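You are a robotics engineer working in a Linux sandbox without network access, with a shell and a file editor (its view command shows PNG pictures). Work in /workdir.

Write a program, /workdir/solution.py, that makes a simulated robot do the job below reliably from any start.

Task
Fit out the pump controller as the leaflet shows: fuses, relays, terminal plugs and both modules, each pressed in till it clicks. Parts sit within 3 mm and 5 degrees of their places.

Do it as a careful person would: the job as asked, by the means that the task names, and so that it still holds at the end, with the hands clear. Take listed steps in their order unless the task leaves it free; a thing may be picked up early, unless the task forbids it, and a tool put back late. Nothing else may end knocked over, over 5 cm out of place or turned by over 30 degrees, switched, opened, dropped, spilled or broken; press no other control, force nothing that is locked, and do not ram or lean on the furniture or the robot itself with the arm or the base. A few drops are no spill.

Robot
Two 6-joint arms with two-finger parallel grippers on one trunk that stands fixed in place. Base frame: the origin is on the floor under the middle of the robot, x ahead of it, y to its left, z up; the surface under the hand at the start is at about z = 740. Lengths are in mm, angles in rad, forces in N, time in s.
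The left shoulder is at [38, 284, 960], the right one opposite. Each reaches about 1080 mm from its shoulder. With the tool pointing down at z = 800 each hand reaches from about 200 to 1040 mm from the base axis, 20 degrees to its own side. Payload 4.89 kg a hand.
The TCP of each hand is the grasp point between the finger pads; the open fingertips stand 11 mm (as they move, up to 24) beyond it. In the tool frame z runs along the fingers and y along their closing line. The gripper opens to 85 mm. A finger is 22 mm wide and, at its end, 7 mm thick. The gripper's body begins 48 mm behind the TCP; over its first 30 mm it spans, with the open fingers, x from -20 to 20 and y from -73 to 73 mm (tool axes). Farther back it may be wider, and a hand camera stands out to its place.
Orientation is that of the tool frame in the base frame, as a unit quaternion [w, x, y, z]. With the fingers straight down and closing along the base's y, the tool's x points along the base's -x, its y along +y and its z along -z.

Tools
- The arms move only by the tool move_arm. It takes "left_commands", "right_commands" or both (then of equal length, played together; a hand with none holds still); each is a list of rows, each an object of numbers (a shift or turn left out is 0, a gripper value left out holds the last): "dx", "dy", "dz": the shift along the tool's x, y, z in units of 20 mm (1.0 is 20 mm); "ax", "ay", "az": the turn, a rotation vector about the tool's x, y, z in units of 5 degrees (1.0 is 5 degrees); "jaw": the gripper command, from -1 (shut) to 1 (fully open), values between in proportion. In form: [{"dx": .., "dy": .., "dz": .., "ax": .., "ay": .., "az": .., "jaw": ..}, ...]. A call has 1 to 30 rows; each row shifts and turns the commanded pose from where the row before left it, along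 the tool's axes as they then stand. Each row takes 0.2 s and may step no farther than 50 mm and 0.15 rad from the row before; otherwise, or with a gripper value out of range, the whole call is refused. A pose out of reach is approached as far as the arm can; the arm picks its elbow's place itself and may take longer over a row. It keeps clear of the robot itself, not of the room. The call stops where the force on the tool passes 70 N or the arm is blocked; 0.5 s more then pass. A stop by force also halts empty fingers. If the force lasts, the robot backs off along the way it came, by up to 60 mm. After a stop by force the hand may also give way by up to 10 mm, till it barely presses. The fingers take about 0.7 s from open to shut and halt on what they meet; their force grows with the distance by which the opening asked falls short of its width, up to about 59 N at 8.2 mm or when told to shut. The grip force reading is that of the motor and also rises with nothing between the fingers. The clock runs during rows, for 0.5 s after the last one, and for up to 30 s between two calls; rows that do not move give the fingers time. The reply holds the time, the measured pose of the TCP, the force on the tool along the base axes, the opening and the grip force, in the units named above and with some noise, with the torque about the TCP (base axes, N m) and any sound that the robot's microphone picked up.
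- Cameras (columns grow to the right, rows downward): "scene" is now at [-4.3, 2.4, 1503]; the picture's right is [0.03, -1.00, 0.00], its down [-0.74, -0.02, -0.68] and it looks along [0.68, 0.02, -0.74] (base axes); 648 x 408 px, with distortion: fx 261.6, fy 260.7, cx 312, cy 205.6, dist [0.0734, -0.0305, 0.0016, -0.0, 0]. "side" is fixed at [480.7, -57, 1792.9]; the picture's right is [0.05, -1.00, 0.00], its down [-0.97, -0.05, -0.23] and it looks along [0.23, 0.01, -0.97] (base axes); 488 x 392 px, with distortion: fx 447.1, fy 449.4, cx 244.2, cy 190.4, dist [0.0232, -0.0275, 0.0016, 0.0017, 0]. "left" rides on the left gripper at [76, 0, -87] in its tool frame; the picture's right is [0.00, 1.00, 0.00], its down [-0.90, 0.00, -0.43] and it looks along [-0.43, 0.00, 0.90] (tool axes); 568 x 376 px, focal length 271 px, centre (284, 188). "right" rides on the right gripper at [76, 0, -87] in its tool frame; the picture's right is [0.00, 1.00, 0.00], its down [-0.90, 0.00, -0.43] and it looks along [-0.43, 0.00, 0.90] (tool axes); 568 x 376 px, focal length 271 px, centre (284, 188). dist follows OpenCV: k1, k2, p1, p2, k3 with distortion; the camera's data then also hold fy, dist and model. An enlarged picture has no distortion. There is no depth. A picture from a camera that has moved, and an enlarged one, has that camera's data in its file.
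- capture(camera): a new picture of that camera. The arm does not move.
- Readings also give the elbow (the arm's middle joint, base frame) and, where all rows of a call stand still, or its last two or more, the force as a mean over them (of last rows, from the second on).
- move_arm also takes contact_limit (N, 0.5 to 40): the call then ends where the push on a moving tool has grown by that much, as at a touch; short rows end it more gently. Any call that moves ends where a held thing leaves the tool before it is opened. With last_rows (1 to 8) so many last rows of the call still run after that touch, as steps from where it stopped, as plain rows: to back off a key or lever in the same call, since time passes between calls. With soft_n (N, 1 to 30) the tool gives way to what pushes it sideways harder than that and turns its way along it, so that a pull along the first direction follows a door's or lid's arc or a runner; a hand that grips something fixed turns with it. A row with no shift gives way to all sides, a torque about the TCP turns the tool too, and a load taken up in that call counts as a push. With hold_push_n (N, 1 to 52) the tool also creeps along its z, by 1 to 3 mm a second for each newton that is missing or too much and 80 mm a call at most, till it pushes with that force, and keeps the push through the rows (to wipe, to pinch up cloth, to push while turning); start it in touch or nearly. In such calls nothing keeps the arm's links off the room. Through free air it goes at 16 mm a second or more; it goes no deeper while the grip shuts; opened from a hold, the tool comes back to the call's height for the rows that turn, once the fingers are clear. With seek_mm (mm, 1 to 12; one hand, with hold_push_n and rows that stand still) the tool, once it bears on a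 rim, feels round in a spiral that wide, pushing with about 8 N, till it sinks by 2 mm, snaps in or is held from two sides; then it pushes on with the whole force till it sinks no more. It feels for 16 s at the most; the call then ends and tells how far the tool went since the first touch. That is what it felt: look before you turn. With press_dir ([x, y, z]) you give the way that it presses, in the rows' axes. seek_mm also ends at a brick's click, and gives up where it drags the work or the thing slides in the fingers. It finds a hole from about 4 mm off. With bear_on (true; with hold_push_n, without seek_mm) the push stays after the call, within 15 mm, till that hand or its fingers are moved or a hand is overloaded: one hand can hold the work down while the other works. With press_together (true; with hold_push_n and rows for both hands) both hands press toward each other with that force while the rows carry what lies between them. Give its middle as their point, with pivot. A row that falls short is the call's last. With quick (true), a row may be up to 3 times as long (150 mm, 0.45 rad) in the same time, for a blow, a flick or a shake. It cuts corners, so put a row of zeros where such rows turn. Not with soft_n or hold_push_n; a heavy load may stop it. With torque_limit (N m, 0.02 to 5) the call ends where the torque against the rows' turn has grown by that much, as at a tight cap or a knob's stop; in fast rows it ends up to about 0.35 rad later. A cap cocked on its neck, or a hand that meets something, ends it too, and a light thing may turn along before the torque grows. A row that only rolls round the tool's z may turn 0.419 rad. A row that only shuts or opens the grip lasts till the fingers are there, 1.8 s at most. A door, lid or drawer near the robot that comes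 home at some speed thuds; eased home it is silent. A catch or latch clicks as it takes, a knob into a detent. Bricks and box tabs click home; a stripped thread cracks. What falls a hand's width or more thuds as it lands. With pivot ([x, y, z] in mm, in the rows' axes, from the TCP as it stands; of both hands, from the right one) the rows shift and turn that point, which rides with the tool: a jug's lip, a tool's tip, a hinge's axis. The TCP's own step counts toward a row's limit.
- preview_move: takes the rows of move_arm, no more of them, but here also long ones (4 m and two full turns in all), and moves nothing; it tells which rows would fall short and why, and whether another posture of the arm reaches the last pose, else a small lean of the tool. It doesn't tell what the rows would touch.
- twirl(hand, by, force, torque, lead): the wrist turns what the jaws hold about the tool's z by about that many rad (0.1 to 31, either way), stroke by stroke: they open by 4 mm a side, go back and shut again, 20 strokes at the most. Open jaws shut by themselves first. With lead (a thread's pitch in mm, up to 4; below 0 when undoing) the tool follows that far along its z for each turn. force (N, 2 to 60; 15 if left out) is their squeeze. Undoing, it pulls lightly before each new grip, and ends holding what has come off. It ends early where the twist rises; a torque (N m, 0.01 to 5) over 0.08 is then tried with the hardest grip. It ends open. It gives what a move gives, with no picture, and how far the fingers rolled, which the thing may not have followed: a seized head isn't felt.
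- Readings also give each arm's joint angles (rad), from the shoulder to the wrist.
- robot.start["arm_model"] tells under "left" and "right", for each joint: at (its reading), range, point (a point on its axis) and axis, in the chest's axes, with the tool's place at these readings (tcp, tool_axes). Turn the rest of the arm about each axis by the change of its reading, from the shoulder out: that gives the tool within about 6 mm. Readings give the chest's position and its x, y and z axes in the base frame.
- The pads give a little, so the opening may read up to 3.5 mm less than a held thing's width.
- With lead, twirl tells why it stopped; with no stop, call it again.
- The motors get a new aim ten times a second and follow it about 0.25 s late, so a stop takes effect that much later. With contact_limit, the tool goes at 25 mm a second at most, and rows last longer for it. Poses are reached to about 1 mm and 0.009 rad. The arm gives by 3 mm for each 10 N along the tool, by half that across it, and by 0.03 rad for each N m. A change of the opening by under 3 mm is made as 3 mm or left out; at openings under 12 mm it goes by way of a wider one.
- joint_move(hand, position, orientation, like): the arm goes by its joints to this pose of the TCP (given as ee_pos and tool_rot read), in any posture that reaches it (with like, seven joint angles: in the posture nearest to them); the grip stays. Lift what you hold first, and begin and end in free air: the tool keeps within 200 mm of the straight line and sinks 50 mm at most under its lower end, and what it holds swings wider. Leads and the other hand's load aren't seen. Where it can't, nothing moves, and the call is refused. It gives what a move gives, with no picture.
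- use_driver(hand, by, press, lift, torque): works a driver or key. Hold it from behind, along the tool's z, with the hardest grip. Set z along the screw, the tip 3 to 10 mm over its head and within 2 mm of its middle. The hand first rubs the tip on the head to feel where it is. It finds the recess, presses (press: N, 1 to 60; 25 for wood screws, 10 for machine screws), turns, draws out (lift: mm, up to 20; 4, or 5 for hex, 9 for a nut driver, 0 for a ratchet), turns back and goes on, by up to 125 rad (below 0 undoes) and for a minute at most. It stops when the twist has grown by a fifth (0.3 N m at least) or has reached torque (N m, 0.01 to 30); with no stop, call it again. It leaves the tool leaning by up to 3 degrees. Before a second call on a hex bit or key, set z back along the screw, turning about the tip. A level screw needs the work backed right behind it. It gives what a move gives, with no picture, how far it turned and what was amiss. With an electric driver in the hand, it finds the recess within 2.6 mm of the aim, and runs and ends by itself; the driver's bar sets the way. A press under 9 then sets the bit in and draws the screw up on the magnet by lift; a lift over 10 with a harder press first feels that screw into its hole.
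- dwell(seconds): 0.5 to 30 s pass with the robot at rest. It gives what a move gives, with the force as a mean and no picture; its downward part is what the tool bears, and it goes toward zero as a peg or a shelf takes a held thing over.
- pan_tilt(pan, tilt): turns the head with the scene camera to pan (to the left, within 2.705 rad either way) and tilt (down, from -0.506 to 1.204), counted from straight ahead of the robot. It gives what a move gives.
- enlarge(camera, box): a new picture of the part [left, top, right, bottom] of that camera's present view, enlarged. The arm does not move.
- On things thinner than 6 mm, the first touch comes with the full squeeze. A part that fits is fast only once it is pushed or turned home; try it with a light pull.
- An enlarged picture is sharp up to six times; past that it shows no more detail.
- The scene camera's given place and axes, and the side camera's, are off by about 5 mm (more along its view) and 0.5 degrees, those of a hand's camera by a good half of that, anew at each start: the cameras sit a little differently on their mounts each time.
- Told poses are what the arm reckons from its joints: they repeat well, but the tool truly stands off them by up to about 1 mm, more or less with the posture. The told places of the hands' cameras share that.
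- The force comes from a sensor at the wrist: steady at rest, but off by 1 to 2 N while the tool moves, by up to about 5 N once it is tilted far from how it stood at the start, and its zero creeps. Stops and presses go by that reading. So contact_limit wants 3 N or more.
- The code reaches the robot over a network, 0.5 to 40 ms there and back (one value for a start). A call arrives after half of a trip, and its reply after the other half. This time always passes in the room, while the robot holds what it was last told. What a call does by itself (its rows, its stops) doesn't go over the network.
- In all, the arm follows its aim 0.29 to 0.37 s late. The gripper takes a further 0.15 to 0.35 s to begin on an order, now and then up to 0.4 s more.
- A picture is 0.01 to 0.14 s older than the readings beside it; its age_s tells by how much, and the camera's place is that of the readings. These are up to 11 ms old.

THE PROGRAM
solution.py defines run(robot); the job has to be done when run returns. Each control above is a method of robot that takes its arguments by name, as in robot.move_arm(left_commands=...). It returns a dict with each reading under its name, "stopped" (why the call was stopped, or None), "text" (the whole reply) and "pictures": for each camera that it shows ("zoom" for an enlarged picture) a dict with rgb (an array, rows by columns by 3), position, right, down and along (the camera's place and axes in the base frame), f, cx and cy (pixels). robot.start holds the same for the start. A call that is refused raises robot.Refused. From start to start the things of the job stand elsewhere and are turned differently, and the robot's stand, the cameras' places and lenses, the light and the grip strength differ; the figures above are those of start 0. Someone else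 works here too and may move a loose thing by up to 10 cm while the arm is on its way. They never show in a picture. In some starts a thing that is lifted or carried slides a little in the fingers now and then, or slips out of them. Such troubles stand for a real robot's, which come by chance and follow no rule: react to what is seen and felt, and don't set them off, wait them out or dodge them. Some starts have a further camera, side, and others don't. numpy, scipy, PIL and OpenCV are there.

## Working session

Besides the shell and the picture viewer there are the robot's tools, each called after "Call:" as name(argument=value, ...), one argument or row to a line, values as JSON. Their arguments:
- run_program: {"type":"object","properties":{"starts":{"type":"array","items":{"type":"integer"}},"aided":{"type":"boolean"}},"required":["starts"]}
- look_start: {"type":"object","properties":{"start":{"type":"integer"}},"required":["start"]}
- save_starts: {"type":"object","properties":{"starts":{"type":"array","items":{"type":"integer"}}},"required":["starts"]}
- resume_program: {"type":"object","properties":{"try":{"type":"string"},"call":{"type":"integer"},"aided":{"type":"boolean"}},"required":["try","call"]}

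Start 0 reads:
time: 0.0
left_ee_pos: [519.3, 210.5, 1027.4]
left_tool_rot: [0.0, 0.0, 1.0, 0.0]
left_contact_force: [0.0, 0.0, 0.0]
left_torque: [0.0, 0.0, 0.0]
left_opening: 85.3
left_grasp_force: 0.0
left_joint angles: [0.159, 0.028, 0.0, 1.841, 1.869, 1.571, 0.161]
left_elbow: [70.8, 411.0, 1385.0]
right_ee_pos: [520.5, -207.2, 1092.2]
right_tool_rot: [0.0, 0.0, 1.0, 0.0]
right_contact_force: [0.0, 0.0, 0.0]
right_torque: [0.0, 0.0, 0.0]
right_opening: 85.3
right_grasp_force: 0.1
right_joint angles: [0.166, 0.002, 0.0, 1.698, 1.7, 1.571, 0.166]
right_elbow: [60.0, -413.0, 1385.0]
chest position: [0.0, 0.1, 960.1]
chest axes: [[1.0, 0.0, 0.0], [0.0, 1.0, 0.0], [0.0, 0.0, 1.0]]
head pan, tilt: [0.03, 0.827]
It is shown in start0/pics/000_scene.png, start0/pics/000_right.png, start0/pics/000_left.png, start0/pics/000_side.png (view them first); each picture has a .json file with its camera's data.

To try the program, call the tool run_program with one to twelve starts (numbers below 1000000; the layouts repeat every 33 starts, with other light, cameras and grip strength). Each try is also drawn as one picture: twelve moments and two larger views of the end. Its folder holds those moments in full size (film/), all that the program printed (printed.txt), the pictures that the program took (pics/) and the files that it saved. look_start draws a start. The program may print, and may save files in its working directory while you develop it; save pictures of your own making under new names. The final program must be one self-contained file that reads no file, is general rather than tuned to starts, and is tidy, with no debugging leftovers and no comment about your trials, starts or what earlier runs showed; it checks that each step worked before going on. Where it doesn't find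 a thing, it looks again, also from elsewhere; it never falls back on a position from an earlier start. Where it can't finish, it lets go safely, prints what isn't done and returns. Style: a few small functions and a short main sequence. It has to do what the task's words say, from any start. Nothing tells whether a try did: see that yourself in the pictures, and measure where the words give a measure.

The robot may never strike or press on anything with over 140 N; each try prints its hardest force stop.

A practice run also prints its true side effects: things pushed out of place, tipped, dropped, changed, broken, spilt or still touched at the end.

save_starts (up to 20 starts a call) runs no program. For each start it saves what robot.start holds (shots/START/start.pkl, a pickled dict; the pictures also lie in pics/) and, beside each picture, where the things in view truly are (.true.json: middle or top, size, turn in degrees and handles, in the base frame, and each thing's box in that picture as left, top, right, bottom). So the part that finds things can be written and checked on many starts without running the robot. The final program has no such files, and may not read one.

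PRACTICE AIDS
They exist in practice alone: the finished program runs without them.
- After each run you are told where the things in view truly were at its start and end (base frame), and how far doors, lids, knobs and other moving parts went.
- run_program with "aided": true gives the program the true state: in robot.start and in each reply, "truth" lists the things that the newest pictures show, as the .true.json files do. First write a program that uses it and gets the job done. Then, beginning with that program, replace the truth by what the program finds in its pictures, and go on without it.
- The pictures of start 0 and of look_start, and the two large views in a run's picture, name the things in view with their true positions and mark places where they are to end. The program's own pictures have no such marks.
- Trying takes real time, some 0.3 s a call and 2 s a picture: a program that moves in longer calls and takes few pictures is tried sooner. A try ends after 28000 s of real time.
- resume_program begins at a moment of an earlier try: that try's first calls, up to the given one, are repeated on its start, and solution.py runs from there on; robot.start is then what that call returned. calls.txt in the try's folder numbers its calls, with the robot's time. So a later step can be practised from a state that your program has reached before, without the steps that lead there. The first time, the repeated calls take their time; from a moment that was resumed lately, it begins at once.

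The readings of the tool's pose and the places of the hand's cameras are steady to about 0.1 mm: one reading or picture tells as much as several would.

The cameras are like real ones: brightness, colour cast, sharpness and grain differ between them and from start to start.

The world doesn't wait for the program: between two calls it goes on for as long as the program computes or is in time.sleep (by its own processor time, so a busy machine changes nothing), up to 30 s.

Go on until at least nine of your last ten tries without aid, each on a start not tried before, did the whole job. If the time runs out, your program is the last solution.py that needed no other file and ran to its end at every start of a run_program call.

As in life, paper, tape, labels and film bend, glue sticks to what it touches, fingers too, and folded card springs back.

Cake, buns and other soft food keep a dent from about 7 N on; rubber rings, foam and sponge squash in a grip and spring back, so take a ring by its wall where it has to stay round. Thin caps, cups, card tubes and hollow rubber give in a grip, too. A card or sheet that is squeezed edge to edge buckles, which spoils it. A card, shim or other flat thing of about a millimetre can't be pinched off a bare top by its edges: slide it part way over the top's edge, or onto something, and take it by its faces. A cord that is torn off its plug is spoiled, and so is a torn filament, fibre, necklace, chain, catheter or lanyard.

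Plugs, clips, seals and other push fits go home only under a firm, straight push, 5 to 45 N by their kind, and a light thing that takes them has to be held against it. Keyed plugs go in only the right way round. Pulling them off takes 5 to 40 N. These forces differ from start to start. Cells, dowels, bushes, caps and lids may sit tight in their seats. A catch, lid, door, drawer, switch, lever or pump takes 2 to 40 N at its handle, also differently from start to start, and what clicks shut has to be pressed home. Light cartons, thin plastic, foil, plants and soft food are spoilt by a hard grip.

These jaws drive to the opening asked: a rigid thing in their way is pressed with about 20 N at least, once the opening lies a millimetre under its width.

```bash
cd /workdir; ls -laR . | head -60; cat start0/pics/*.json; nproc; free -g; python3 -c "import cv2, scipy, numpy; print(cv2.__version__, scipy.__version__, numpy.__version__)"
```

```text
.:
total 16
drwxr-xr-x  4 agent agent 4096 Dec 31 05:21 .
drwxr-xr-x 22 root  root  4096 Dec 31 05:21 ..
drwxr-xr-x  2 agent agent 4096 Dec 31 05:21 pics
drwxr-xr-x  3 agent agent 4096 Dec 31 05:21 start0

./pics:
total 8
drwxr-xr-x 2 agent agent 4096 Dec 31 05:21 .
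drwxr-xr-x 4 agent agent 4096 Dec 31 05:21 ..

./start0:
total 12
drwxr-xr-x 3 agent agent 4096 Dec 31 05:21 .
drwxr-xr-x 4 agent agent 4096 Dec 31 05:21 ..
drwxr-xr-x 2 agent agent 4096 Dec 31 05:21 pics

./start0/pics:
total 1208
drwxr-xr-x 2 agent agent   4096 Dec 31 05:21 .
drwxr-xr-x 3 agent agent   4096 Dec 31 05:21 ..
-rw-r--r-- 1 agent agent    191 Jan  1  1970 000_left.json
-rw-r--r-- 1 agent agent 259576 Jan  1  1970 000_left.png
-rw-r--r-- 1 agent agent    196 Jan  1  1970 000_right.json
-rw-r--r-- 1 agent agent 315107 Jan  1  1970 000_right.png
-rw-r--r-- 1 agent agent    267 Jan  1  1970 000_scene.json
-rw-r--r-- 1 agent agent 373132 Jan  1  1970 000_scene.png
-rw-r--r-- 1 agent agent    273 Jan  1  1970 000_side.json
-rw-r--r-- 1 agent agent 257823 Jan  1  1970 000_side.png
{"position": [443.1, 210.3, 1114.9], "right": [0.0, 1.0, -0.0009], "down": [0.9024, 0.0004, 0.4309], "along": [0.4309, -0.0008, -0.9024], "f": 270.6, "cx": 284.0, "cy": 188.0, "age_s": 0.049}{"position": [444.8, -207.4, 1179.1], "right": [0.0008, 1.0, -0.0004], "down": [0.9026, -0.0005, 0.4305], "along": [0.4305, -0.0006, -0.9026], "f": 270.6, "cx": 284.0, "cy": 188.0, "age_s": 0.052}{"position": [-4.3, 2.4, 1503.0], "right": [0.0301, -0.9995, 0.0], "down": [-0.7356, -0.0221, -0.677], "along": [0.6767, 0.0203, -0.736], "f": 261.6, "cx": 312.0, "cy": 205.6, "fy": 260.7, "dist": [0.0734, -0.0305, 0.0016, -0.0, 0], "model": "radial", "age_s": 0.054}{"position": [480.7, -57.0, 1792.9], "right": [0.0475, -0.9989, 0.0], "down": [-0.9709, -0.0462, -0.2349], "along": [0.2346, 0.0112, -0.972], "f": 447.1, "cx": 244.2, "cy": 190.4, "fy": 449.4, "dist": [0.0232, -0.0275, 0.0016, 0.0017, 0], "model": "radial", "age_s": 0.098}2
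               total        used        free      shared  buff/cache   available
Mem:               3           0           3           0           0           3
Swap:              0           0           0
4.12.0 1.16.1 2.3.5
```

View /workdir/start0/pics/000_scene.png

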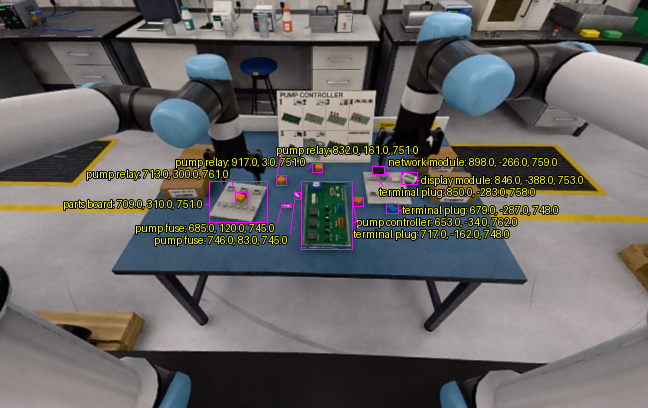

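View /workdir/start0/pics/000_right.png

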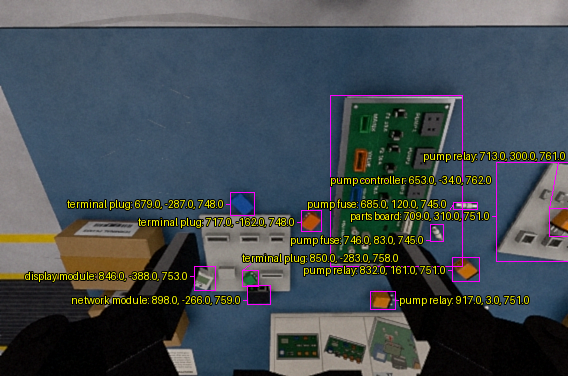

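View /workdir/start0/pics/000_left.png

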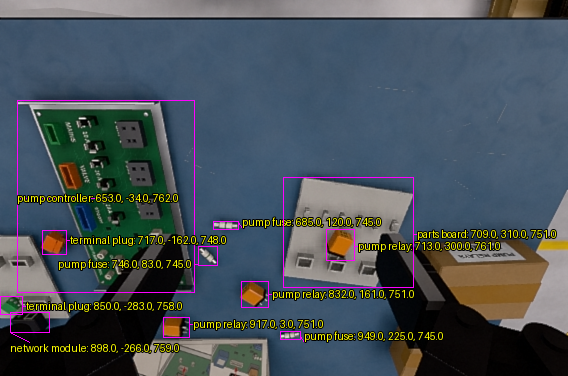

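View /workdir/start0/pics/000_side.png

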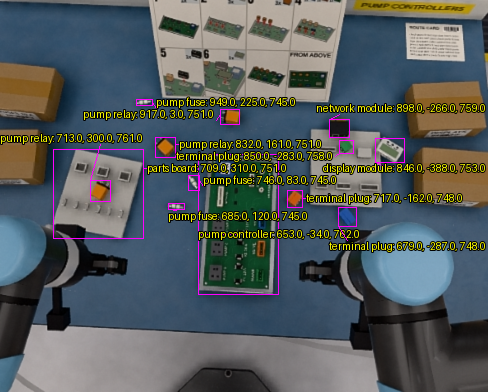

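Call:
save_starts(
  starts=[0,1,2,3,4,5,6,7,8,9,10,11,12,13,14,15,16,17,18,19],
)

```text
shots/0: start.pkl, pics/000_scene.true.json, pics/000_right.true.json, pics/000_left.true.json, pics/000_side.true.json
shots/1: start.pkl, pics/000_scene.true.json, pics/000_right.true.json, pics/000_left.true.json, pics/000_side.true.json
shots/2: start.pkl, pics/000_scene.true.json, pics/000_right.true.json, pics/000_left.true.json, pics/000_side.true.json
shots/3: start.pkl, pics/000_scene.true.json, pics/000_right.true.json, pics/000_left.true.json, pics/000_side.true.json
shots/4: start.pkl, pics/000_scene.true.json, pics/000_right.true.json, pics/000_left.true.json, pics/000_side.true.json
shots/5: start.pkl, pics/000_scene.true.json, pics/000_right.true.json, pics/000_left.true.json, pics/000_side.true.json
shots/6: start.pkl, pics/000_scene.true.json, pics/000_right.true.json, pics/000_left.true.json, pics/000_side.true.json
shots/7: start.pkl, pics/000_scene.true.json, pics/000_right.true.json, pics/000_left.true.json, pics/000_side.true.json
shots/8: start.pkl, pics/000_scene.true.json, pics/000_right.true.json, pics/000_left.true.json, pics/000_side.true.json
shots/9: start.pkl, pics/000_scene.true.json, pics/000_right.true.json, pics/000_left.true.json, pics/000_side.true.json
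shots/10: start.pkl, pics/000_scene.true.json, pics/000_right.true.json, pics/000_left.true.json, pics/000_side.true.json
shots/11: start.pkl, pics/000_scene.true.json, pics/000_right.true.json, pics/000_left.true.json, pics/000_side.true.json
shots/12: start.pkl, pics/000_scene.true.json, pics/000_right.true.json, pics/000_left.true.json, pics/000_side.true.json
shots/13: start.pkl, pics/000_scene.true.json, pics/000_right.true.json, pics/000_left.true.json, pics/000_side.true.json
shots/14: start.pkl, pics/000_scene.true.json, pics/000_right.true.json, pics/000_left.true.json, pics/000_side.true.json
shots/15: start.pkl, pics/000_scene.true.json, pics/000_right.true.json, pics/000_left.true.json, pics/000_side.true.json
shots/16: start.pkl, pics/000_scene.true.json, pics/000_right.true.json, pics/000_left.true.json, pics/000_side.true.json
shots/17: start.pkl, pics/000_scene.true.json, pics/000_right.true.json, pics/000_left.true.json, pics/000_side.true.json
shots/18: start.pkl, pics/000_scene.true.json, pics/000_right.true.json, pics/000_left.true.json, pics/000_side.true.json
shots/19: start.pkl, pics/000_scene.true.json, pics/000_right.true.json, pics/000_left.true.json, pics/000_side.true.json
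```

```bash
cd /workdir; ls -R shots/0; cat shots/0/pics/*scene*.true.json
```

```text
shots/0:
pics
start.pkl

shots/0/pics:
000_left.json
000_left.png
000_left.true.json
000_right.json
000_right.png
000_right.true.json
000_scene.json
000_scene.png
000_scene.true.json
000_side.json
000_side.png
000_side.true.json
{"time_s": 0.0, "things": [{"name": "pump controller", "centre": [653.0, -34.0, 762.0], "size": [320.0, 170.0, 45.0], "yaw": 0.0, "tilt": 0, "foot_top_z": [740.0, 785.0], "box": [301, 181, 352, 249]}, {"name": "pump relay", "centre": [713.0, 300.0, 761.0], "size": [28.0, 22.0, 44.0], "yaw": -113.0, "tilt": 90, "foot_top_z": [750.0, 772.0], "box": [235, 192, 247, 203]}, {"name": "pump fuse", "centre": [685.0, 120.0, 745.0], "size": [38.0, 10.0, 10.0], "yaw": 85.0, "tilt": 0, "foot_top_z": [740.0, 750.0], "box": [281, 204, 291, 207]}, {"name": "pump relay", "centre": [917.0, 3.0, 751.0], "size": [28.0, 22.0, 44.0], "yaw": -7.0, "tilt": 90, "foot_top_z": [740.0, 762.0], "box": [312, 163, 322, 172]}, {"name": "pump fuse", "centre": [746.0, 83.0, 745.0], "size": [38.0, 10.0, 10.0], "yaw": 36.0, "tilt": 0, "foot_top_z": [740.0, 750.0], "box": [294, 192, 300, 199]}, {"name": "pump relay", "centre": [832.0, 161.0, 751.0], "size": [28.0, 22.0, 44.0], "yaw": -40.0, "tilt": 90, "foot_top_z": [740.0, 762.0], "box": [276, 175, 286, 185]}, {"name": "pump fuse", "centre": [949.0, 225.0, 745.0], "size": [38.0, 10.0, 10.0], "yaw": 101.0, "tilt": 0, "foot_top_z": [740.0, 750.0]}, {"name": "terminal plug", "centre": [850.0, -283.0, 758.0], "size": [23.0, 16.0, 25.0], "yaw": -146.0, "tilt": 90, "foot_top_z": [750.0, 766.0], "box": [379, 174, 388, 181]}, {"name": "terminal plug", "centre": [717.0, -162.0, 748.0], "size": [30.0, 16.0, 25.0], "yaw": -36.0, "tilt": 90, "foot_top_z":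 [740.0, 756.0], "box": [353, 197, 363, 206]}, {"name": "terminal plug", "centre": [679.0, -287.0, 748.0], "size": [38.0, 16.0, 25.0], "yaw": 38.0, "tilt": 90, "foot_top_z": [740.0, 756.0], "box": [386, 203, 398, 213]}, {"name": "network module", "centre": [898.0, -266.0, 759.0], "size": [46.0, 18.0, 44.0], "yaw": -88.0, "tilt": 90, "foot_top_z": [750.0, 768.0], "box": [372, 166, 384, 174]}, {"name": "display module", "centre": [846.0, -388.0, 753.0], "size": [56.0, 38.0, 24.0], "yaw": 60.0, "tilt": 1, "foot_top_z": [740.0, 765.0], "box": [401, 172, 417, 184]}, {"name": "parts board", "centre": [709.0, 310.0, 751.0], "size": [170.0, 190.0, 22.0], "yaw": -99.0, "tilt": 0, "foot_top_z": [740.0, 762.0], "box": [209, 181, 267, 222]}]}
```

Call:
save_starts(
  starts=[20,21,22,23,24,25,26,27,28,29,30,31,32],
)

```text
shots/20: start.pkl, pics/000_scene.true.json, pics/000_right.true.json, pics/000_left.true.json, pics/000_side.true.json
shots/21: start.pkl, pics/000_scene.true.json, pics/000_right.true.json, pics/000_left.true.json, pics/000_side.true.json
shots/22: start.pkl, pics/000_scene.true.json, pics/000_right.true.json, pics/000_left.true.json, pics/000_side.true.json
shots/23: start.pkl, pics/000_scene.true.json, pics/000_right.true.json, pics/000_left.true.json, pics/000_side.true.json
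shots/24: start.pkl, pics/000_scene.true.json, pics/000_right.true.json, pics/000_left.true.json, pics/000_side.true.json
shots/25: start.pkl, pics/000_scene.true.json, pics/000_right.true.json, pics/000_left.true.json, pics/000_side.true.json
shots/26: start.pkl, pics/000_scene.true.json, pics/000_right.true.json, pics/000_left.true.json, pics/000_side.true.json
shots/27: start.pkl, pics/000_scene.true.json, pics/000_right.true.json, pics/000_left.true.json, pics/000_side.true.json
shots/28: start.pkl, pics/000_scene.true.json, pics/000_right.true.json, pics/000_left.true.json, pics/000_side.true.json
shots/29: start.pkl, pics/000_scene.true.json, pics/000_right.true.json, pics/000_left.true.json, pics/000_side.true.json
shots/30: start.pkl, pics/000_scene.true.json, pics/000_right.true.json, pics/000_left.true.json, pics/000_side.true.json
shots/31: start.pkl, pics/000_scene.true.json, pics/000_right.true.json, pics/000_left.true.json, pics/000_side.true.json
shots/32: start.pkl, pics/000_scene.true.json, pics/000_right.true.json, pics/000_left.true.json, pics/000_side.true.json
```

```bash
cd /workdir; cat > /tmp/a.py <<'E'
import json,glob,pickle
for s in range(0,8):
    th={}
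    for f in glob.glob(f'shots/{s}/pics/*.true.json'):
        for t in json.load(open(f))['things']:
            t.pop('box',None)
            th[(t['name'],tuple(t['centre']))]=t
    print('---',s)
    for k in sorted(th): 
        t=th[k]; print(t['name'],t['centre'],t['size'],t['yaw'],t['tilt'],t['foot_top_z'],{a:b for a,b in t.items() if a not in ('name','centre','size','yaw','tilt','foot_top_z')})
d=pickle.load(open('shots/0/start.pkl','rb'))
for k,v in d.items():
    if k!='pictures': print(k,':',v)
for k,v in d['pictures'].items(): print(k,{a:(b if a!='rgb' else b.shape) for a,b in v.items()})
E
python3 /tmp/a.py
```

```text
--- 0
display module [846.0, -388.0, 753.0] [56.0, 38.0, 24.0] 60.0 1 [740.0, 765.0] {}
network module [898.0, -266.0, 759.0] [46.0, 18.0, 44.0] -88.0 90 [750.0, 768.0] {}
parts board [709.0, 310.0, 751.0] [170.0, 190.0, 22.0] -99.0 0 [740.0, 762.0] {}
pump controller [653.0, -34.0, 762.0] [320.0, 170.0, 45.0] 0.0 0 [740.0, 785.0] {}
pump fuse [685.0, 120.0, 745.0] [38.0, 10.0, 10.0] 85.0 0 [740.0, 750.0] {}
pump fuse [746.0, 83.0, 745.0] [38.0, 10.0, 10.0] 36.0 0 [740.0, 750.0] {}
pump fuse [949.0, 225.0, 745.0] [38.0, 10.0, 10.0] 101.0 0 [740.0, 750.0] {}
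pump relay [713.0, 300.0, 761.0] [28.0, 22.0, 44.0] -113.0 90 [750.0, 772.0] {}
pump relay [832.0, 161.0, 751.0] [28.0, 22.0, 44.0] -40.0 90 [740.0, 762.0] {}
pump relay [917.0, 3.0, 751.0] [28.0, 22.0, 44.0] -7.0 90 [740.0, 762.0] {}
terminal plug [679.0, -287.0, 748.0] [38.0, 16.0, 25.0] 38.0 90 [740.0, 756.0] {}
terminal plug [717.0, -162.0, 748.0] [30.0, 16.0, 25.0] -36.0 90 [740.0, 756.0] {}
terminal plug [850.0, -283.0, 758.0] [23.0, 16.0, 25.0] -146.0 90 [750.0, 766.0] {}
--- 1
display module [844.0, -213.0, 755.0] [56.0, 38.0, 24.0] -178.0 17 [733.0, 776.0] {}
network module [907.0, 35.0, 749.0] [46.0, 18.0, 44.0] 102.0 90 [740.0, 758.0] {}
parts board [730.0, -226.0, 751.0] [170.0, 190.0, 22.0] -98.0 0 [740.0, 762.0] {}
parts board [845.0, 342.0, 751.0] [170.0, 190.0, 22.0] -77.0 0 [740.0, 762.0] {}
pump controller [782.0, 51.0, 762.0] [320.0, 170.0, 45.0] -89.0 0 [740.0, 785.0] {}
pump fuse [695.0, 289.0, 745.0] [38.0, 10.0, 10.0] 94.0 0 [740.0, 750.0] {}
pump fuse [823.0, 391.0, 755.0] [38.0, 10.0, 10.0] -127.0 11 [749.0, 761.0] {}
pump fuse [927.0, 159.0, 745.0] [38.0, 10.0, 10.0] 175.0 0 [740.0, 750.0] {}
pump relay [652.0, 126.0, 751.0] [28.0, 22.0, 44.0] -128.0 90 [740.0, 762.0] {}
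pump relay [670.0, 415.0, 751.0] [28.0, 22.0, 44.0] -5.0 90 [740.0, 762.0] {}
pump relay [766.0, 453.0, 754.0] [28.0, 22.0, 44.0] -10.0 90 [740.0, 768.0] {}
stock carton [780.0, 580.0, 770.0] [160.0, 120.0, 60.0] -87.0 0 [740.0, 800.0] {}
terminal plug [655.0, -18.0, 748.0] [23.0, 16.0, 25.0] 29.0 90 [740.0, 756.0] {}
terminal plug [677.0, -357.0, 748.0] [38.0, 16.0, 25.0] 12.0 90 [740.0, 756.0] {}
terminal plug [798.0, -340.0, 749.0] [30.0, 16.0, 25.0] 153.0 48 [735.0, 764.0] {}
--- 2
display module [918.0, -337.0, 757.0] [56.0, 38.0, 24.0] -101.0 55 [735.0, 780.0] {}
network module [811.0, -226.0, 759.0] [46.0, 18.0, 44.0] -103.0 90 [750.0, 768.0] {}
parts board [739.0, 306.0, 751.0] [170.0, 190.0, 22.0] -55.0 0 [740.0, 762.0] {}
parts board [810.0, -282.0, 751.0] [170.0, 190.0, 22.0] -91.0 0 [740.0, 762.0] {}
pump controller [665.0, 9.0, 762.0] [320.0, 170.0, 45.0] 152.0 0 [740.0, 785.0] {}
pump fuse [594.0, 298.0, 745.0] [38.0, 10.0, 10.0] -59.0 92 [740.0, 750.0] {}
pump fuse [746.0, 280.0, 755.0] [38.0, 10.0, 10.0] -25.0 0 [750.0, 760.0] {}
pump fuse [937.0, 91.0, 745.0] [38.0, 10.0, 10.0] -96.0 0 [740.0, 750.0] {}
pump relay [691.0, 338.0, 761.0] [28.0, 22.0, 44.0] 168.0 90 [750.0, 772.0] {}
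pump relay [828.0, 338.0, 761.0] [28.0, 22.0, 44.0] 71.0 90 [750.0, 772.0] {}
pump relay [921.0, 177.0, 751.0] [28.0, 22.0, 44.0] 161.0 90 [740.0, 762.0] {}
terminal plug [677.0, -290.0, 748.0] [23.0, 16.0, 25.0] -32.0 90 [740.0, 756.0] {}
terminal plug [801.0, -421.0, 748.0] [30.0, 16.0, 25.0] 5.0 90 [740.0, 756.0] {}
terminal plug [942.0, -225.0, 748.0] [38.0, 16.0, 25.0] -112.0 90 [740.0, 756.0] {}
--- 3
display module [654.0, -148.0, 755.0] [56.0, 38.0, 24.0] 52.0 17 [733.0, 776.0] {}
network module [621.0, -66.0, 749.0] [46.0, 18.0, 44.0] 81.0 90 [740.0, 758.0] {}
parts board [752.0, 441.0, 751.0] [170.0, 190.0, 22.0] -93.0 0 [740.0, 762.0] {}
parts board [761.0, -142.0, 751.0] [170.0, 190.0, 22.0] -71.0 0 [740.0, 762.0] {}
pump controller [761.0, 161.0, 762.0] [320.0, 170.0, 45.0] -167.0 0 [740.0, 785.0] {}
pump fuse [662.0, 317.0, 745.0] [38.0, 10.0, 10.0] -127.0 0 [740.0, 750.0] {}
pump fuse [677.0, 457.0, 755.0] [38.0, 10.0, 10.0] 108.0 11 [749.0, 761.0] {}
pump fuse [944.0, 440.0, 745.0] [38.0, 10.0, 10.0] 75.0 0 [740.0, 750.0] {}
pump relay [748.0, 519.0, 761.0] [28.0, 22.0, 44.0] -86.0 90 [750.0, 772.0] {}
pump relay [815.0, 538.0, 756.0] [28.0, 22.0, 44.0] 92.0 90 [740.0, 771.0] {}
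pump relay [859.0, 454.0, 758.0] [28.0, 22.0, 44.0] 94.0 108 [740.0, 776.0] {}
stock carton [780.0, -380.0, 770.0] [160.0, 120.0, 60.0] -92.0 0 [740.0, 800.0] {}
stock carton [780.0, 680.0, 770.0] [160.0, 120.0, 60.0] -87.0 0 [740.0, 800.0] {}
terminal plug [843.0, -26.0, 748.0] [23.0, 16.0, 25.0] 59.0 90 [740.0, 756.0] {}
terminal plug [926.0, -188.0, 748.0] [38.0, 16.0, 25.0] 75.0 90 [740.0, 756.0] {}
terminal plug [931.0, -97.0, 748.0] [30.0, 16.0, 25.0] 152.0 90 [740.0, 756.0] {}
--- 4
display module [885.0, -328.0, 760.0] [56.0, 38.0, 24.0] 40.0 19 [737.0, 782.0] {}
network module [938.0, -204.0, 749.0] [46.0, 18.0, 44.0] 146.0 90 [740.0, 758.0] {}
parts board [753.0, 272.0, 751.0] [170.0, 190.0, 22.0] -84.0 0 [740.0, 762.0] {}
parts board [800.0, -285.0, 751.0] [170.0, 190.0, 22.0] -90.0 0 [740.0, 762.0] {}
pump controller [708.0, -52.0, 762.0] [320.0, 170.0, 45.0] 176.0 0 [740.0, 785.0] {}
pump fuse [710.0, 137.0, 745.0] [38.0, 10.0, 10.0] 36.0 0 [740.0, 750.0] {}
pump fuse [903.0, 75.0, 745.0] [38.0, 10.0, 10.0] -117.0 0 [740.0, 750.0] {}
pump fuse [920.0, 401.0, 745.0] [38.0, 10.0, 10.0] -73.0 0 [740.0, 750.0] {}
pump relay [633.0, 285.0, 751.0] [28.0, 22.0, 44.0] -89.0 90 [740.0, 762.0] {}
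pump relay [823.0, 362.0, 761.0] [28.0, 22.0, 44.0] 119.0 90 [750.0, 772.0] {}
pump relay [898.0, 151.0, 751.0] [28.0, 22.0, 44.0] 14.0 90 [740.0, 762.0] {}
stock carton [780.0, -530.0, 770.0] [160.0, 120.0, 60.0] -92.0 0 [740.0, 800.0] {}
stock carton [780.0, 530.0, 770.0] [160.0, 120.0, 60.0] -87.0 0 [740.0, 800.0] {}
terminal plug [649.0, -256.0, 748.0] [23.0, 16.0, 25.0] 13.0 90 [740.0, 756.0] {}
terminal plug [675.0, -297.0, 749.0] [30.0, 16.0, 25.0] -165.0 48 [735.0, 764.0] {}
terminal plug [712.0, -219.0, 758.0] [38.0, 16.0, 25.0] -90.0 90 [750.0, 766.0] {}
--- 5
display module [772.0, -45.0, 751.0] [56.0, 38.0, 24.0] 88.0 5 [738.0, 765.0] {}
network module [756.0, -240.0, 761.0] [46.0, 18.0, 44.0] -97.0 96 [750.0, 772.0] {}
parts board [750.0, -184.0, 751.0] [170.0, 190.0, 22.0] -89.0 0 [740.0, 762.0] {}
parts board [834.0, 366.0, 751.0] [170.0, 190.0, 22.0] -72.0 0 [740.0, 762.0] {}
pump controller [707.0, 95.0, 762.0] [320.0, 170.0, 45.0] -1.0 0 [740.0, 785.0] {}
pump fuse [652.0, 335.0, 745.0] [38.0, 10.0, 10.0] 73.0 0 [740.0, 750.0] {}
pump fuse [744.0, 497.0, 745.0] [38.0, 10.0, 10.0] -17.0 0 [740.0, 750.0] {}
pump fuse [947.0, 353.0, 745.0] [38.0, 10.0, 10.0] 104.0 0 [740.0, 750.0] {}
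pump relay [705.0, 437.0, 751.0] [28.0, 22.0, 44.0] 116.0 90 [740.0, 762.0] {}
pump relay [756.0, 239.0, 755.0] [28.0, 22.0, 44.0] 161.0 72 [737.0, 772.0] {}
pump relay [939.0, 57.0, 751.0] [28.0, 22.0, 44.0] 56.0 90 [740.0, 762.0] {}
stock carton [780.0, 630.0, 770.0] [160.0, 120.0, 60.0] -87.0 0 [740.0, 800.0] {}
stock carton [950.0, 620.0, 770.0] [160.0, 120.0, 60.0] -94.0 0 [740.0, 800.0] {}
terminal plug [677.0, -238.0, 758.0] [30.0, 16.0, 25.0] 91.0 90 [750.0, 766.0] {}
terminal plug [784.0, -280.0, 750.0] [23.0, 16.0, 25.0] 20.0 99 [740.0, 761.0] {}
terminal plug [930.0, -75.0, 748.0] [38.0, 16.0, 25.0] 38.0 90 [740.0, 756.0] {}
--- 6
display module [652.0, -232.0, 759.0] [56.0, 38.0, 24.0] -109.0 90 [740.0, 778.0] {}
network module [661.0, -320.0, 755.0] [46.0, 18.0, 44.0] -162.0 94 [740.0, 770.0] {}
parts board [776.0, -266.0, 751.0] [170.0, 190.0, 22.0] -90.0 0 [740.0, 762.0] {}
parts board [868.0, 359.0, 751.0] [170.0, 190.0, 22.0] -91.0 0 [740.0, 762.0] {}
pump controller [840.0, 50.0, 762.0] [320.0, 170.0, 45.0] -90.0 0 [740.0, 785.0] {}
pump fuse [726.0, 169.0, 745.0] [38.0, 10.0, 10.0] 47.0 0 [740.0, 750.0] {}
pump fuse [773.0, 254.0, 745.0] [38.0, 10.0, 10.0] -12.0 124 [738.0, 752.0] {}
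pump fuse [900.0, 267.0, 752.0] [38.0, 10.0, 10.0] 74.0 25 [739.0, 765.0] {}
pump relay [716.0, 422.0, 751.0] [28.0, 22.0, 44.0] -106.0 90 [740.0, 762.0] {}
pump relay [972.0, 260.0, 751.0] [28.0, 22.0, 44.0] 152.0 90 [740.0, 762.0] {}
pump relay [989.0, 92.0, 751.0] [28.0, 22.0, 44.0] -131.0 90 [740.0, 762.0] {}
terminal plug [767.0, -207.0, 758.0] [30.0, 16.0, 25.0] -99.0 90 [750.0, 766.0] {}
terminal plug [937.0, -346.0, 748.0] [38.0, 16.0, 25.0] -130.0 90 [740.0, 756.0] {}
terminal plug [964.0, -274.0, 748.0] [23.0, 16.0, 25.0] 164.0 90 [740.0, 756.0] {}
--- 7
display module [740.0, -397.0, 755.0] [56.0, 38.0, 24.0] 146.0 17 [733.0, 776.0] {}
network module [909.0, -63.0, 749.0] [46.0, 18.0, 44.0] -122.0 90 [740.0, 758.0] {}
parts board [752.0, -307.0, 751.0] [170.0, 190.0, 22.0] -89.0 0 [740.0, 762.0] {}
parts board [800.0, 285.0, 751.0] [170.0, 190.0, 22.0] -90.0 0 [740.0, 762.0] {}
pump controller [790.0, 0.0, 762.0] [320.0, 170.0, 45.0] -90.0 0 [740.0, 785.0] {}
pump fuse [658.0, 169.0, 745.0] [38.0, 10.0, 10.0] 79.0 0 [740.0, 750.0] {}
pump fuse [686.0, 241.0, 745.0] [38.0, 10.0, 10.0] 69.0 0 [740.0, 750.0] {}
pump fuse [802.0, 404.0, 745.0] [38.0, 10.0, 10.0] 172.0 93 [740.0, 750.0] {}
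pump relay [683.0, 392.0, 751.0] [28.0, 22.0, 44.0] 29.0 90 [740.0, 762.0] {}
pump relay [933.0, 385.0, 751.0] [28.0, 22.0, 44.0] -150.0 90 [740.0, 762.0] {}
pump relay [935.0, 217.0, 751.0] [28.0, 22.0, 44.0] 40.0 90 [740.0, 762.0] {}
stock carton [780.0, 530.0, 770.0] [160.0, 120.0, 60.0] -87.0 0 [740.0, 800.0] {}
terminal plug [633.0, -237.0, 748.0] [38.0, 16.0, 25.0] -126.0 90 [740.0, 756.0] {}
terminal plug [670.0, -90.0, 748.0] [23.0, 16.0, 25.0] -85.0 90 [740.0, 756.0] {}
terminal plug [942.0, -163.0, 748.0] [30.0, 16.0, 25.0] -37.0 90 [740.0, 756.0] {}
stopped : None
text : time: 0.0
left_ee_pos: [519.3, 210.5, 1027.4]
left_tool_rot: [0.0, 0.0, 1.0, 0.0]
left_contact_force: [0.0, 0.0, 0.0]
left_torque: [0.0, 0.0, 0.0]
left_opening: 85.3
left_grasp_force: 0.0
left_joint angles: [0.159, 0.028, 0.0, 1.841, 1.869, 1.571, 0.161]
left_elbow: [70.8, 411.0, 1385.0]
right_ee_pos: [520.5, -207.2, 1092.2]
right_tool_rot: [0.0, 0.0, 1.0, 0.0]
right_contact_force: [0.0, 0.0, 0.0]
right_torque: [0.0, 0.0, 0.0]
right_opening: 85.3
right_grasp_force: 0.1
right_joint angles: [0.166, 0.002, 0.0, 1.698, 1.7, 1.571, 0.166]
right_elbow: [60.0, -413.0, 1385.0]
chest position: [0.0, 0.1, 960.1]
chest axes: [[1.0, 0.0, 0.0], [0.0, 1.0, 0.0], [0.0, 0.0, 1.0]]
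head pan, tilt: [0.03, 0.827]
time : 0.0
left_ee_pos : [519.3, 210.5, 1027.4]
left_tool_rot : [0.0, 0.0, 1.0, 0.0]
left_contact_force : [0.0, 0.0, 0.0]
left_torque : [0.0, 0.0, 0.0]
left_opening : 85.3
left_grasp_force : 0.0
left_joint angles : [0.159, 0.028, 0.0, 1.841, 1.869, 1.571, 0.161]
left_elbow : [70.8, 411.0, 1385.0]
right_ee_pos : [520.5, -207.2, 1092.2]
right_tool_rot : [0.0, 0.0, 1.0, 0.0]
right_contact_force : [0.0, 0.0, 0.0]
right_torque : [0.0, 0.0, 0.0]
right_opening : 85.3
right_grasp_force : 0.1
right_joint angles : [0.166, 0.002, 0.0, 1.698, 1.7, 1.571, 0.166]
right_elbow : [60.0, -413.0, 1385.0]
chest position : [0.0, 0.1, 960.1]
chest axes : [[1.0, 0.0, 0.0], [0.0, 1.0, 0.0], [0.0, 0.0, 1.0]]
head pan, tilt : [0.03, 0.827]
arm_model : {'left': {'at': [0.15882, 0.0281, 0.0, 1.84132, 1.86977, 1.5701, 0.1597], 'range': [[-2.96706, 2.96706], [-1.65806, 1.95477], [0.0, 0.0], [0.03491, 2.86234], [-1.15192, 4.76475], [-2.96706, 2.96706], [-3.05433, 3.05433]], 'point': [[60.0, 420.0, 0.0], [38.2, 283.7, 0.0], [38.2, 283.7, 0.0], [70.7, 411.2, 424.8], [440.6, 351.9, 309.5], [420.5, 226.5, 309.5], [519.3, 210.6, 209.5]], 'axis': [[0.0, 0.0, -1.0], [0.1582, 0.9874, 0.0], [0.0, 0.0, 0.0], [0.1582, 0.9874, 0.0], [-0.1582, -0.9874, 0.0], [0.9874, -0.1582, 0.0002], [-0.0001, 0.0007, 1.0]], 'slides': [False, False, False, False, False, False, False], 'tcp': [519.3, 210.5, 67.4], 'tool_axes': [[-1.0, -0.0008, -0.0001], [-0.0008, 1.0, -0.0007], [0.0001, -0.0007, -1.0]]}, 'right': {'at': [0.16563, 0.00175, 0.0, 1.69908, 1.70065, 1.57132, 0.16563], 'range': [[-2.96706, 2.96706], [-1.65806, 1.95477], [0.0, 0.0], [0.03491, 2.86234], [-1.15192, 4.76475], [-2.96706, 2.96706], [-3.05433, 3.05433]], 'point': [[60.0, -420.0, 0.0], [37.3, -283.9, 0.0], [37.3, -283.9, 0.0], [59.6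, -413.0, 425.0], [443.0, -348.9, 374.2], [422.0, -223.6, 374.2], [520.7, -207.2, 274.2]], 'axis': [[0.0, 0.0, 1.0], [-0.1649, 0.9863, 0.0], [0.0, 0.0, 0.0], [-0.1649, 0.9863, 0.0], [0.1649, -0.9863, 0.0], [-0.9863, -0.1649, 0.0002], [-0.0001, -0.0006, -1.0]], 'slides': [False, False, False, False, False, False, False], 'tcp': [520.6, -207.3, 132.1], 'tool_axes': [[-1.0, 0.0001, 0.0001], [0.0001, 1.0, -0.0006], [-0.0001, -0.0006, -1.0]]}}
scene {'position': array([  -4.3,    2.4, 1503. ]), 'right': array([ 0.0301, -0.9995,  0.    ]), 'down': array([-0.7356, -0.0221, -0.677 ]), 'along': array([ 0.6767,  0.0203, -0.736 ]), 'f': 261.6, 'cx': 312.0, 'cy': 205.6, 'fy': 260.7, 'dist': array([ 0.0734, -0.0305,  0.0016, -0.    ,  0.    ]), 'model': 'radial', 'age_s': 0.054, 'rgb': (408, 648, 3)}
right {'position': array([ 444.8, -207.4, 1179.1]), 'right': array([ 8.e-04,  1.e+00, -4.e-04]), 'down': array([ 9.026e-01, -5.000e-04,  4.305e-01]), 'along': array([ 4.305e-01, -6.000e-04, -9.026e-01]), 'f': 270.6, 'cx': 284.0, 'cy': 188.0, 'age_s': 0.052, 'rgb': (376, 568, 3)}
left {'position': array([ 443.1,  210.3, 1114.9]), 'right': array([ 0.e+00,  1.e+00, -9.e-04]), 'down': array([9.024e-01, 4.000e-04, 4.309e-01]), 'along': array([ 4.309e-01, -8.000e-04, -9.024e-01]), 'f': 270.6, 'cx': 284.0, 'cy': 188.0, 'age_s': 0.049, 'rgb': (376, 568, 3)}
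side {'position': array([ 480.7,  -57. , 1792.9]), 'right': array([ 0.0475, -0.9989,  0.    ]), 'down': array([-0.9709, -0.0462, -0.2349]), 'along': array([ 0.2346,  0.0112, -0.972 ]), 'f': 447.1, 'cx': 244.2, 'cy': 190.4, 'fy': 449.4, 'dist': array([ 0.0232, -0.0275,  0.0016,  0.0017,  0.    ]), 'model': 'radial', 'age_s': 0.098, 'rgb': (392, 488, 3)}
```

```bash
cd /workdir; cat > solution.py <<'E'
import numpy as np, pickle
def run(robot):
    print(robot.start.get('truth'))
    for cam,box in [('scene',[270,85,385,160]),('scene',[275,88,330,130]),('scene',[325,88,380,130]),('scene',[275,120,330,162]),('scene',[325,120,380,162]),
                    ('side',[145,0,345,110]),('side',[150,0,250,55]),('side',[245,0,345,55]),('side',[150,45,250,105]),('side',[245,45,345,105]),('side',[170,155,310,300]),('side',[395,15,475,70]),('side',[40,130,200,250]),('side',[280,110,420,235])]:
        r=robot.enlarge(camera=cam,box=box)
        print(r['text'][:300]); print({k:(v if k!='rgb' else v.shape) for k,v in r['pictures']['zoom'].items()})
E
```

```text
(no output)
```

Call:
run_program(
  starts=[0],
  aided=true,
)

```text
start 0: the program ran to its end; ended at 0 s after 14 calls; force stops 0; side effects: none; picture: runs/003_start0/film.png
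truly, at the start (base frame, mm): pump controller middle [653.0, -34.0, 762.0], turned 0.0 degrees; pump relay middle [713.0, 300.0, 761.0], turned -113.0 degrees; pump fuse middle [685.0, 120.0, 745.0], turned 85.0 degrees; pump relay middle [917.0, 3.0, 751.0], turned -7.0 degrees; pump fuse middle [746.0, 83.0, 745.0], turned 36.0 degrees; pump relay middle [832.0, 161.0, 751.0], turned -40.0 degrees; pump fuse middle [949.0, 225.0, 745.0], turned 101.0 degrees; terminal plug middle [850.0, -283.0, 758.0], turned -146.0 degrees; terminal plug middle [717.0, -162.0, 748.0], turned -36.0 degrees; terminal plug middle [679.0, -287.0, 748.0], turned 38.0 degrees; network module middle [898.0, -266.0, 759.0], turned -88.0 degrees; display module middle [846.0, -388.0, 753.0], turned 60.0 degrees; parts board middle [709.0, 310.0, 751.0], turned -99.0 degrees
truly, at the end (base frame, mm): pump controller middle [653.0, -34.0, 762.0], turned 0.0 degrees; pump relay middle [713.0, 300.0, 761.0], turned -113.0 degrees; pump fuse middle [685.0, 120.0, 745.0], turned 85.0 degrees; pump relay middle [917.0, 3.0, 751.0], turned -7.0 degrees; pump fuse middle [746.0, 83.0, 745.0], turned 36.0 degrees; pump relay middle [832.0, 161.0, 751.0], turned -40.0 degrees; pump fuse middle [949.0, 225.0, 745.0], turned 101.0 degrees; terminal plug middle [850.0, -283.0, 758.0], turned -146.0 degrees; terminal plug middle [717.0, -162.0, 748.0], turned -36.0 degrees; terminal plug middle [679.0, -287.0, 748.0], turned 38.0 degrees; network module middle [898.0, -266.0, 759.0], turned -88.0 degrees; display module middle [846.0, -388.0, 753.0], turned 60.0 degrees; parts board middle [709.0, 310.0, 751.0], turned -99.0 degrees
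'f': 1092.2, 'cx': 242.3, 'cy': 488.7, 'age_s': 0.085, 'rgb': (392, 488, 3)}
4.88 times; it has an f, cx and cy of its own
{'position': array([ 480.7,  -57. , 1792.9]), 'right': array([ 0.0475, -0.9989,  0.    ]), 'down': array([-0.9709, -0.0462, -0.2349]), 'along': array([ 0.2346,  0.0112, -0.972 ]), 'f': 2182.6, 'cx': 459.9, 'cy': 976.7, 'age_s': 0.105, 'rgb': (392, 488, 3)}
4.89 times; it has an f, cx and cy of its own
{'position': array([ 480.7,  -57. , 1792.9]), 'right': array([ 0.0475, -0.9989,  0.    ]), 'down': array([-0.9709, -0.0462, -0.2349]), 'along': array([ 0.2346,  0.0112, -0.972 ]), 'f': 2186.2, 'cx': -3.3, 'cy': 978.3, 'age_s': 0.105, 'rgb': (392, 488, 3)}
4.88 times; it has an f, cx and cy of its own
{'position': array([ 480.7,  -57. , 1792.9]), 'right': array([ 0.0475, -0.9989,  0.    ]), 'down': array([-0.9709, -0.0462, -0.2349]), 'along': array([ 0.2346,  0.0112, -0.972 ]), 'f': 2182.6, 'cx': 459.9, 'cy': 756.0, 'age_s': 0.125, 'rgb': (392, 488, 3)}
4.89 times; it has an f, cx and cy of its own
{'position': array([ 480.7,  -57. , 1792.9]), 'right': array([ 0.0475, -0.9989,  0.    ]), 'down': array([-0.9709, -0.0462, -0.2349]), 'along': array([ 0.2346,  0.0112, -0.972 ]), 'f': 2186.2, 'cx': -3.7, 'cy': 756.7, 'age_s': 0.079, 'rgb': (392, 488, 3)}
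2.72 times; it has an f, cx and cy of its own
{'position': array([ 480.7,  -57. , 1792.9]), 'right': array([ 0.0475, -0.9989,  0.    ]), 'down': array([-0.9709, -0.0462, -0.2349]), 'along': array([ 0.2346,  0.0112, -0.972 ]), 'f': 1216.1, 'cx': 255.5, 'cy': 95.8, 'age_s': 0.089, 'rgb': (392, 488, 3)}
6.15 times; it has an f, cx and cy of its own
{'position': array([ 480.7,  -57. , 1792.9]), 'right': array([ 0.0475, -0.9989,  0.    ]), 'down': array([-0.9709, -0.0462, -0.2349]), 'along': array([ 0.2346,  0.0112, -0.972 ]), 'f': 2751.4, 'cx': -923.1, 'cy': 1098.3, 'age_s': 0.109, 'rgb': (392, 488, 3)}
3.05 times; it has an f, cx and cy of its own
{'position': array([ 480.7,  -57. , 1792.9]), 'right': array([ 0.0475, -0.9989,  0.    ]), 'down': array([-0.9709, -0.0462, -0.2349]), 'along': array([ 0.2346,  0.0112, -0.972 ]), 'f': 1365.1, 'cx': 622.8, 'cy': 197.1, 'age_s': 0.119, 'rgb': (392, 488, 3)}
3.15 times; it has an f, cx and cy of its own
{'position': array([ 480.7,  -57. , 1792.9]), 'right': array([ 0.0475, -0.9989,  0.    ]), 'down': array([-0.9709, -0.0462, -0.2349]), 'along': array([ 0.2346,  0.0112, -0.972 ]), 'f': 1409.6, 'cx': -88.2, 'cy': 252.0, 'age_s': 0.129, 'rgb': (392, 488, 3)}
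```

```bash
cd /workdir; ls -R runs/003_start0; head -c 1500 runs/003_start0/printed.txt; mkdir -p tools; cat > tools/mont.py <<'E'
import sys,cv2,numpy as np
def mont(files,out,cols=2,scale=1):
    ims=[cv2.imread(f) if isinstance(f,str) else f for f in files]
    h=max(i.shape[0] for i in ims); w=max(i.shape[1] for i in ims)
    rows=(len(ims)+cols-1)//cols
    M=np.zeros((rows*h,cols*w,3),np.uint8)
    for k,i in enumerate(ims):
        M[k//cols*h:k//cols*h+i.shape[0],k%cols*w:k%cols*w+i.shape[1]]=i
    if scale!=1: M=cv2.resize(M,None,fx=scale,fy=scale,interpolation=cv2.INTER_CUBIC if scale>1 else cv2.INTER_AREA)
    cv2.imwrite(out,M)
if __name__=='__main__':
    mont(sys.argv[4:],sys.argv[1],int(sys.argv[2]),float(sys.argv[3]))
E
python3 tools/mont.py /tmp/m.png 2 1.3 $(ls runs/003_start0/pics/*zoom.png | sed -n 2,5p); python3 tools/mont.py /tmp/m2.png 3 1.3 $(ls runs/003_start0/pics/*zoom.png | sed -n 6,14p)
```

```text
runs/003_start0:
calls.txt
film
film.png
pics
printed.txt
solution.py

runs/003_start0/film:
00_0s.png
01_0s.png
02_0s.png
03_0s.png
04_0s.png
05_0s.png
06_0s.png
07_0s.png
08_0s.png
09_0s.png
10_0s.png
11_0s.png

runs/003_start0/pics:
000_left.json
000_left.png
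000_right.json
000_right.png
000_scene.json
000_scene.png
000_side.json
000_side.png
001_zoom.json
001_zoom.png
002_zoom.json
002_zoom.png
003_zoom.json
003_zoom.png
004_zoom.json
004_zoom.png
005_zoom.json
005_zoom.png
006_zoom.json
006_zoom.png
007_zoom.json
007_zoom.png
008_zoom.json
008_zoom.png
009_zoom.json
009_zoom.png
010_zoom.json
010_zoom.png
011_zoom.json
011_zoom.png
012_zoom.json
012_zoom.png
013_zoom.json
013_zoom.png
014_zoom.json
014_zoom.png
[{'name': 'pump controller', 'centre': [653.0, -34.0, 762.0], 'size': [320.0, 170.0, 45.0], 'yaw': 0.0, 'tilt': 0, 'foot_top_z': [740.0, 785.0]}, {'name': 'pump relay', 'centre': [713.0, 300.0, 761.0], 'size': [28.0, 22.0, 44.0], 'yaw': -113.0, 'tilt': 90, 'foot_top_z': [750.0, 772.0]}, {'name': 'pump fuse', 'centre': [685.0, 120.0, 745.0], 'size': [38.0, 10.0, 10.0], 'yaw': 85.0, 'tilt': 0, 'foot_top_z': [740.0, 750.0]}, {'name': 'pump relay', 'centre': [917.0, 3.0, 751.0], 'size': [28.0, 22.0, 44.0], 'yaw': -7.0, 'tilt': 90, 'foot_top_z': [740.0, 762.0]}, {'name': 'pump fuse', 'centre': [746.0, 83.0, 745.0], 'size': [38.0, 10.0, 10.0], 'yaw': 36.0, 'tilt': 0, 'foot_top_z': [740.0, 750.0]}, {'name': 'pump relay', 'centre': [832.0, 161.0, 751.0], 'size': [28.0, 22.0, 44.0], 'yaw': -40.0, 'tilt': 90, 'foot_top_z': [740.0, 762.0]}, {'name': 'pump fuse', 'centre': [949.0, 225.0, 745.0], 'size': [38.0, 10.0, 10.0], 'yaw': 101.0, 'tilt': 0, 'foot_top_z': [740.0, 750.0]}, {'name': 'terminal plug', 'centre': [850.0, -283.0, 758.0], 'size': [23.0, 16.0, 25.0], 'yaw': -146.0, 'tilt': 90, 'foot_top_z': [750.0, 766.0]}, {'name': 'terminal plug', 'centre': [717.0, -162.0, 748.0], 'size': [30.0, 16.0, 25.0], 'yaw': -36.0, 'tilt': 90, 'foot_top_z': [740.0, 756.0]}, {'name': 'terminal plug', 'centre': [679.0, -287.0, 748.0], 'size':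 [38.0, 16.0, 25.0], 'yaw': 38.0, 'tilt': 90, 'foot_top_z': [740.0, 756.0]}, {'name': 'network module', 'centre': [898.0, -266.0, 759.0], 'size': [46.0, 18.0, 44
```

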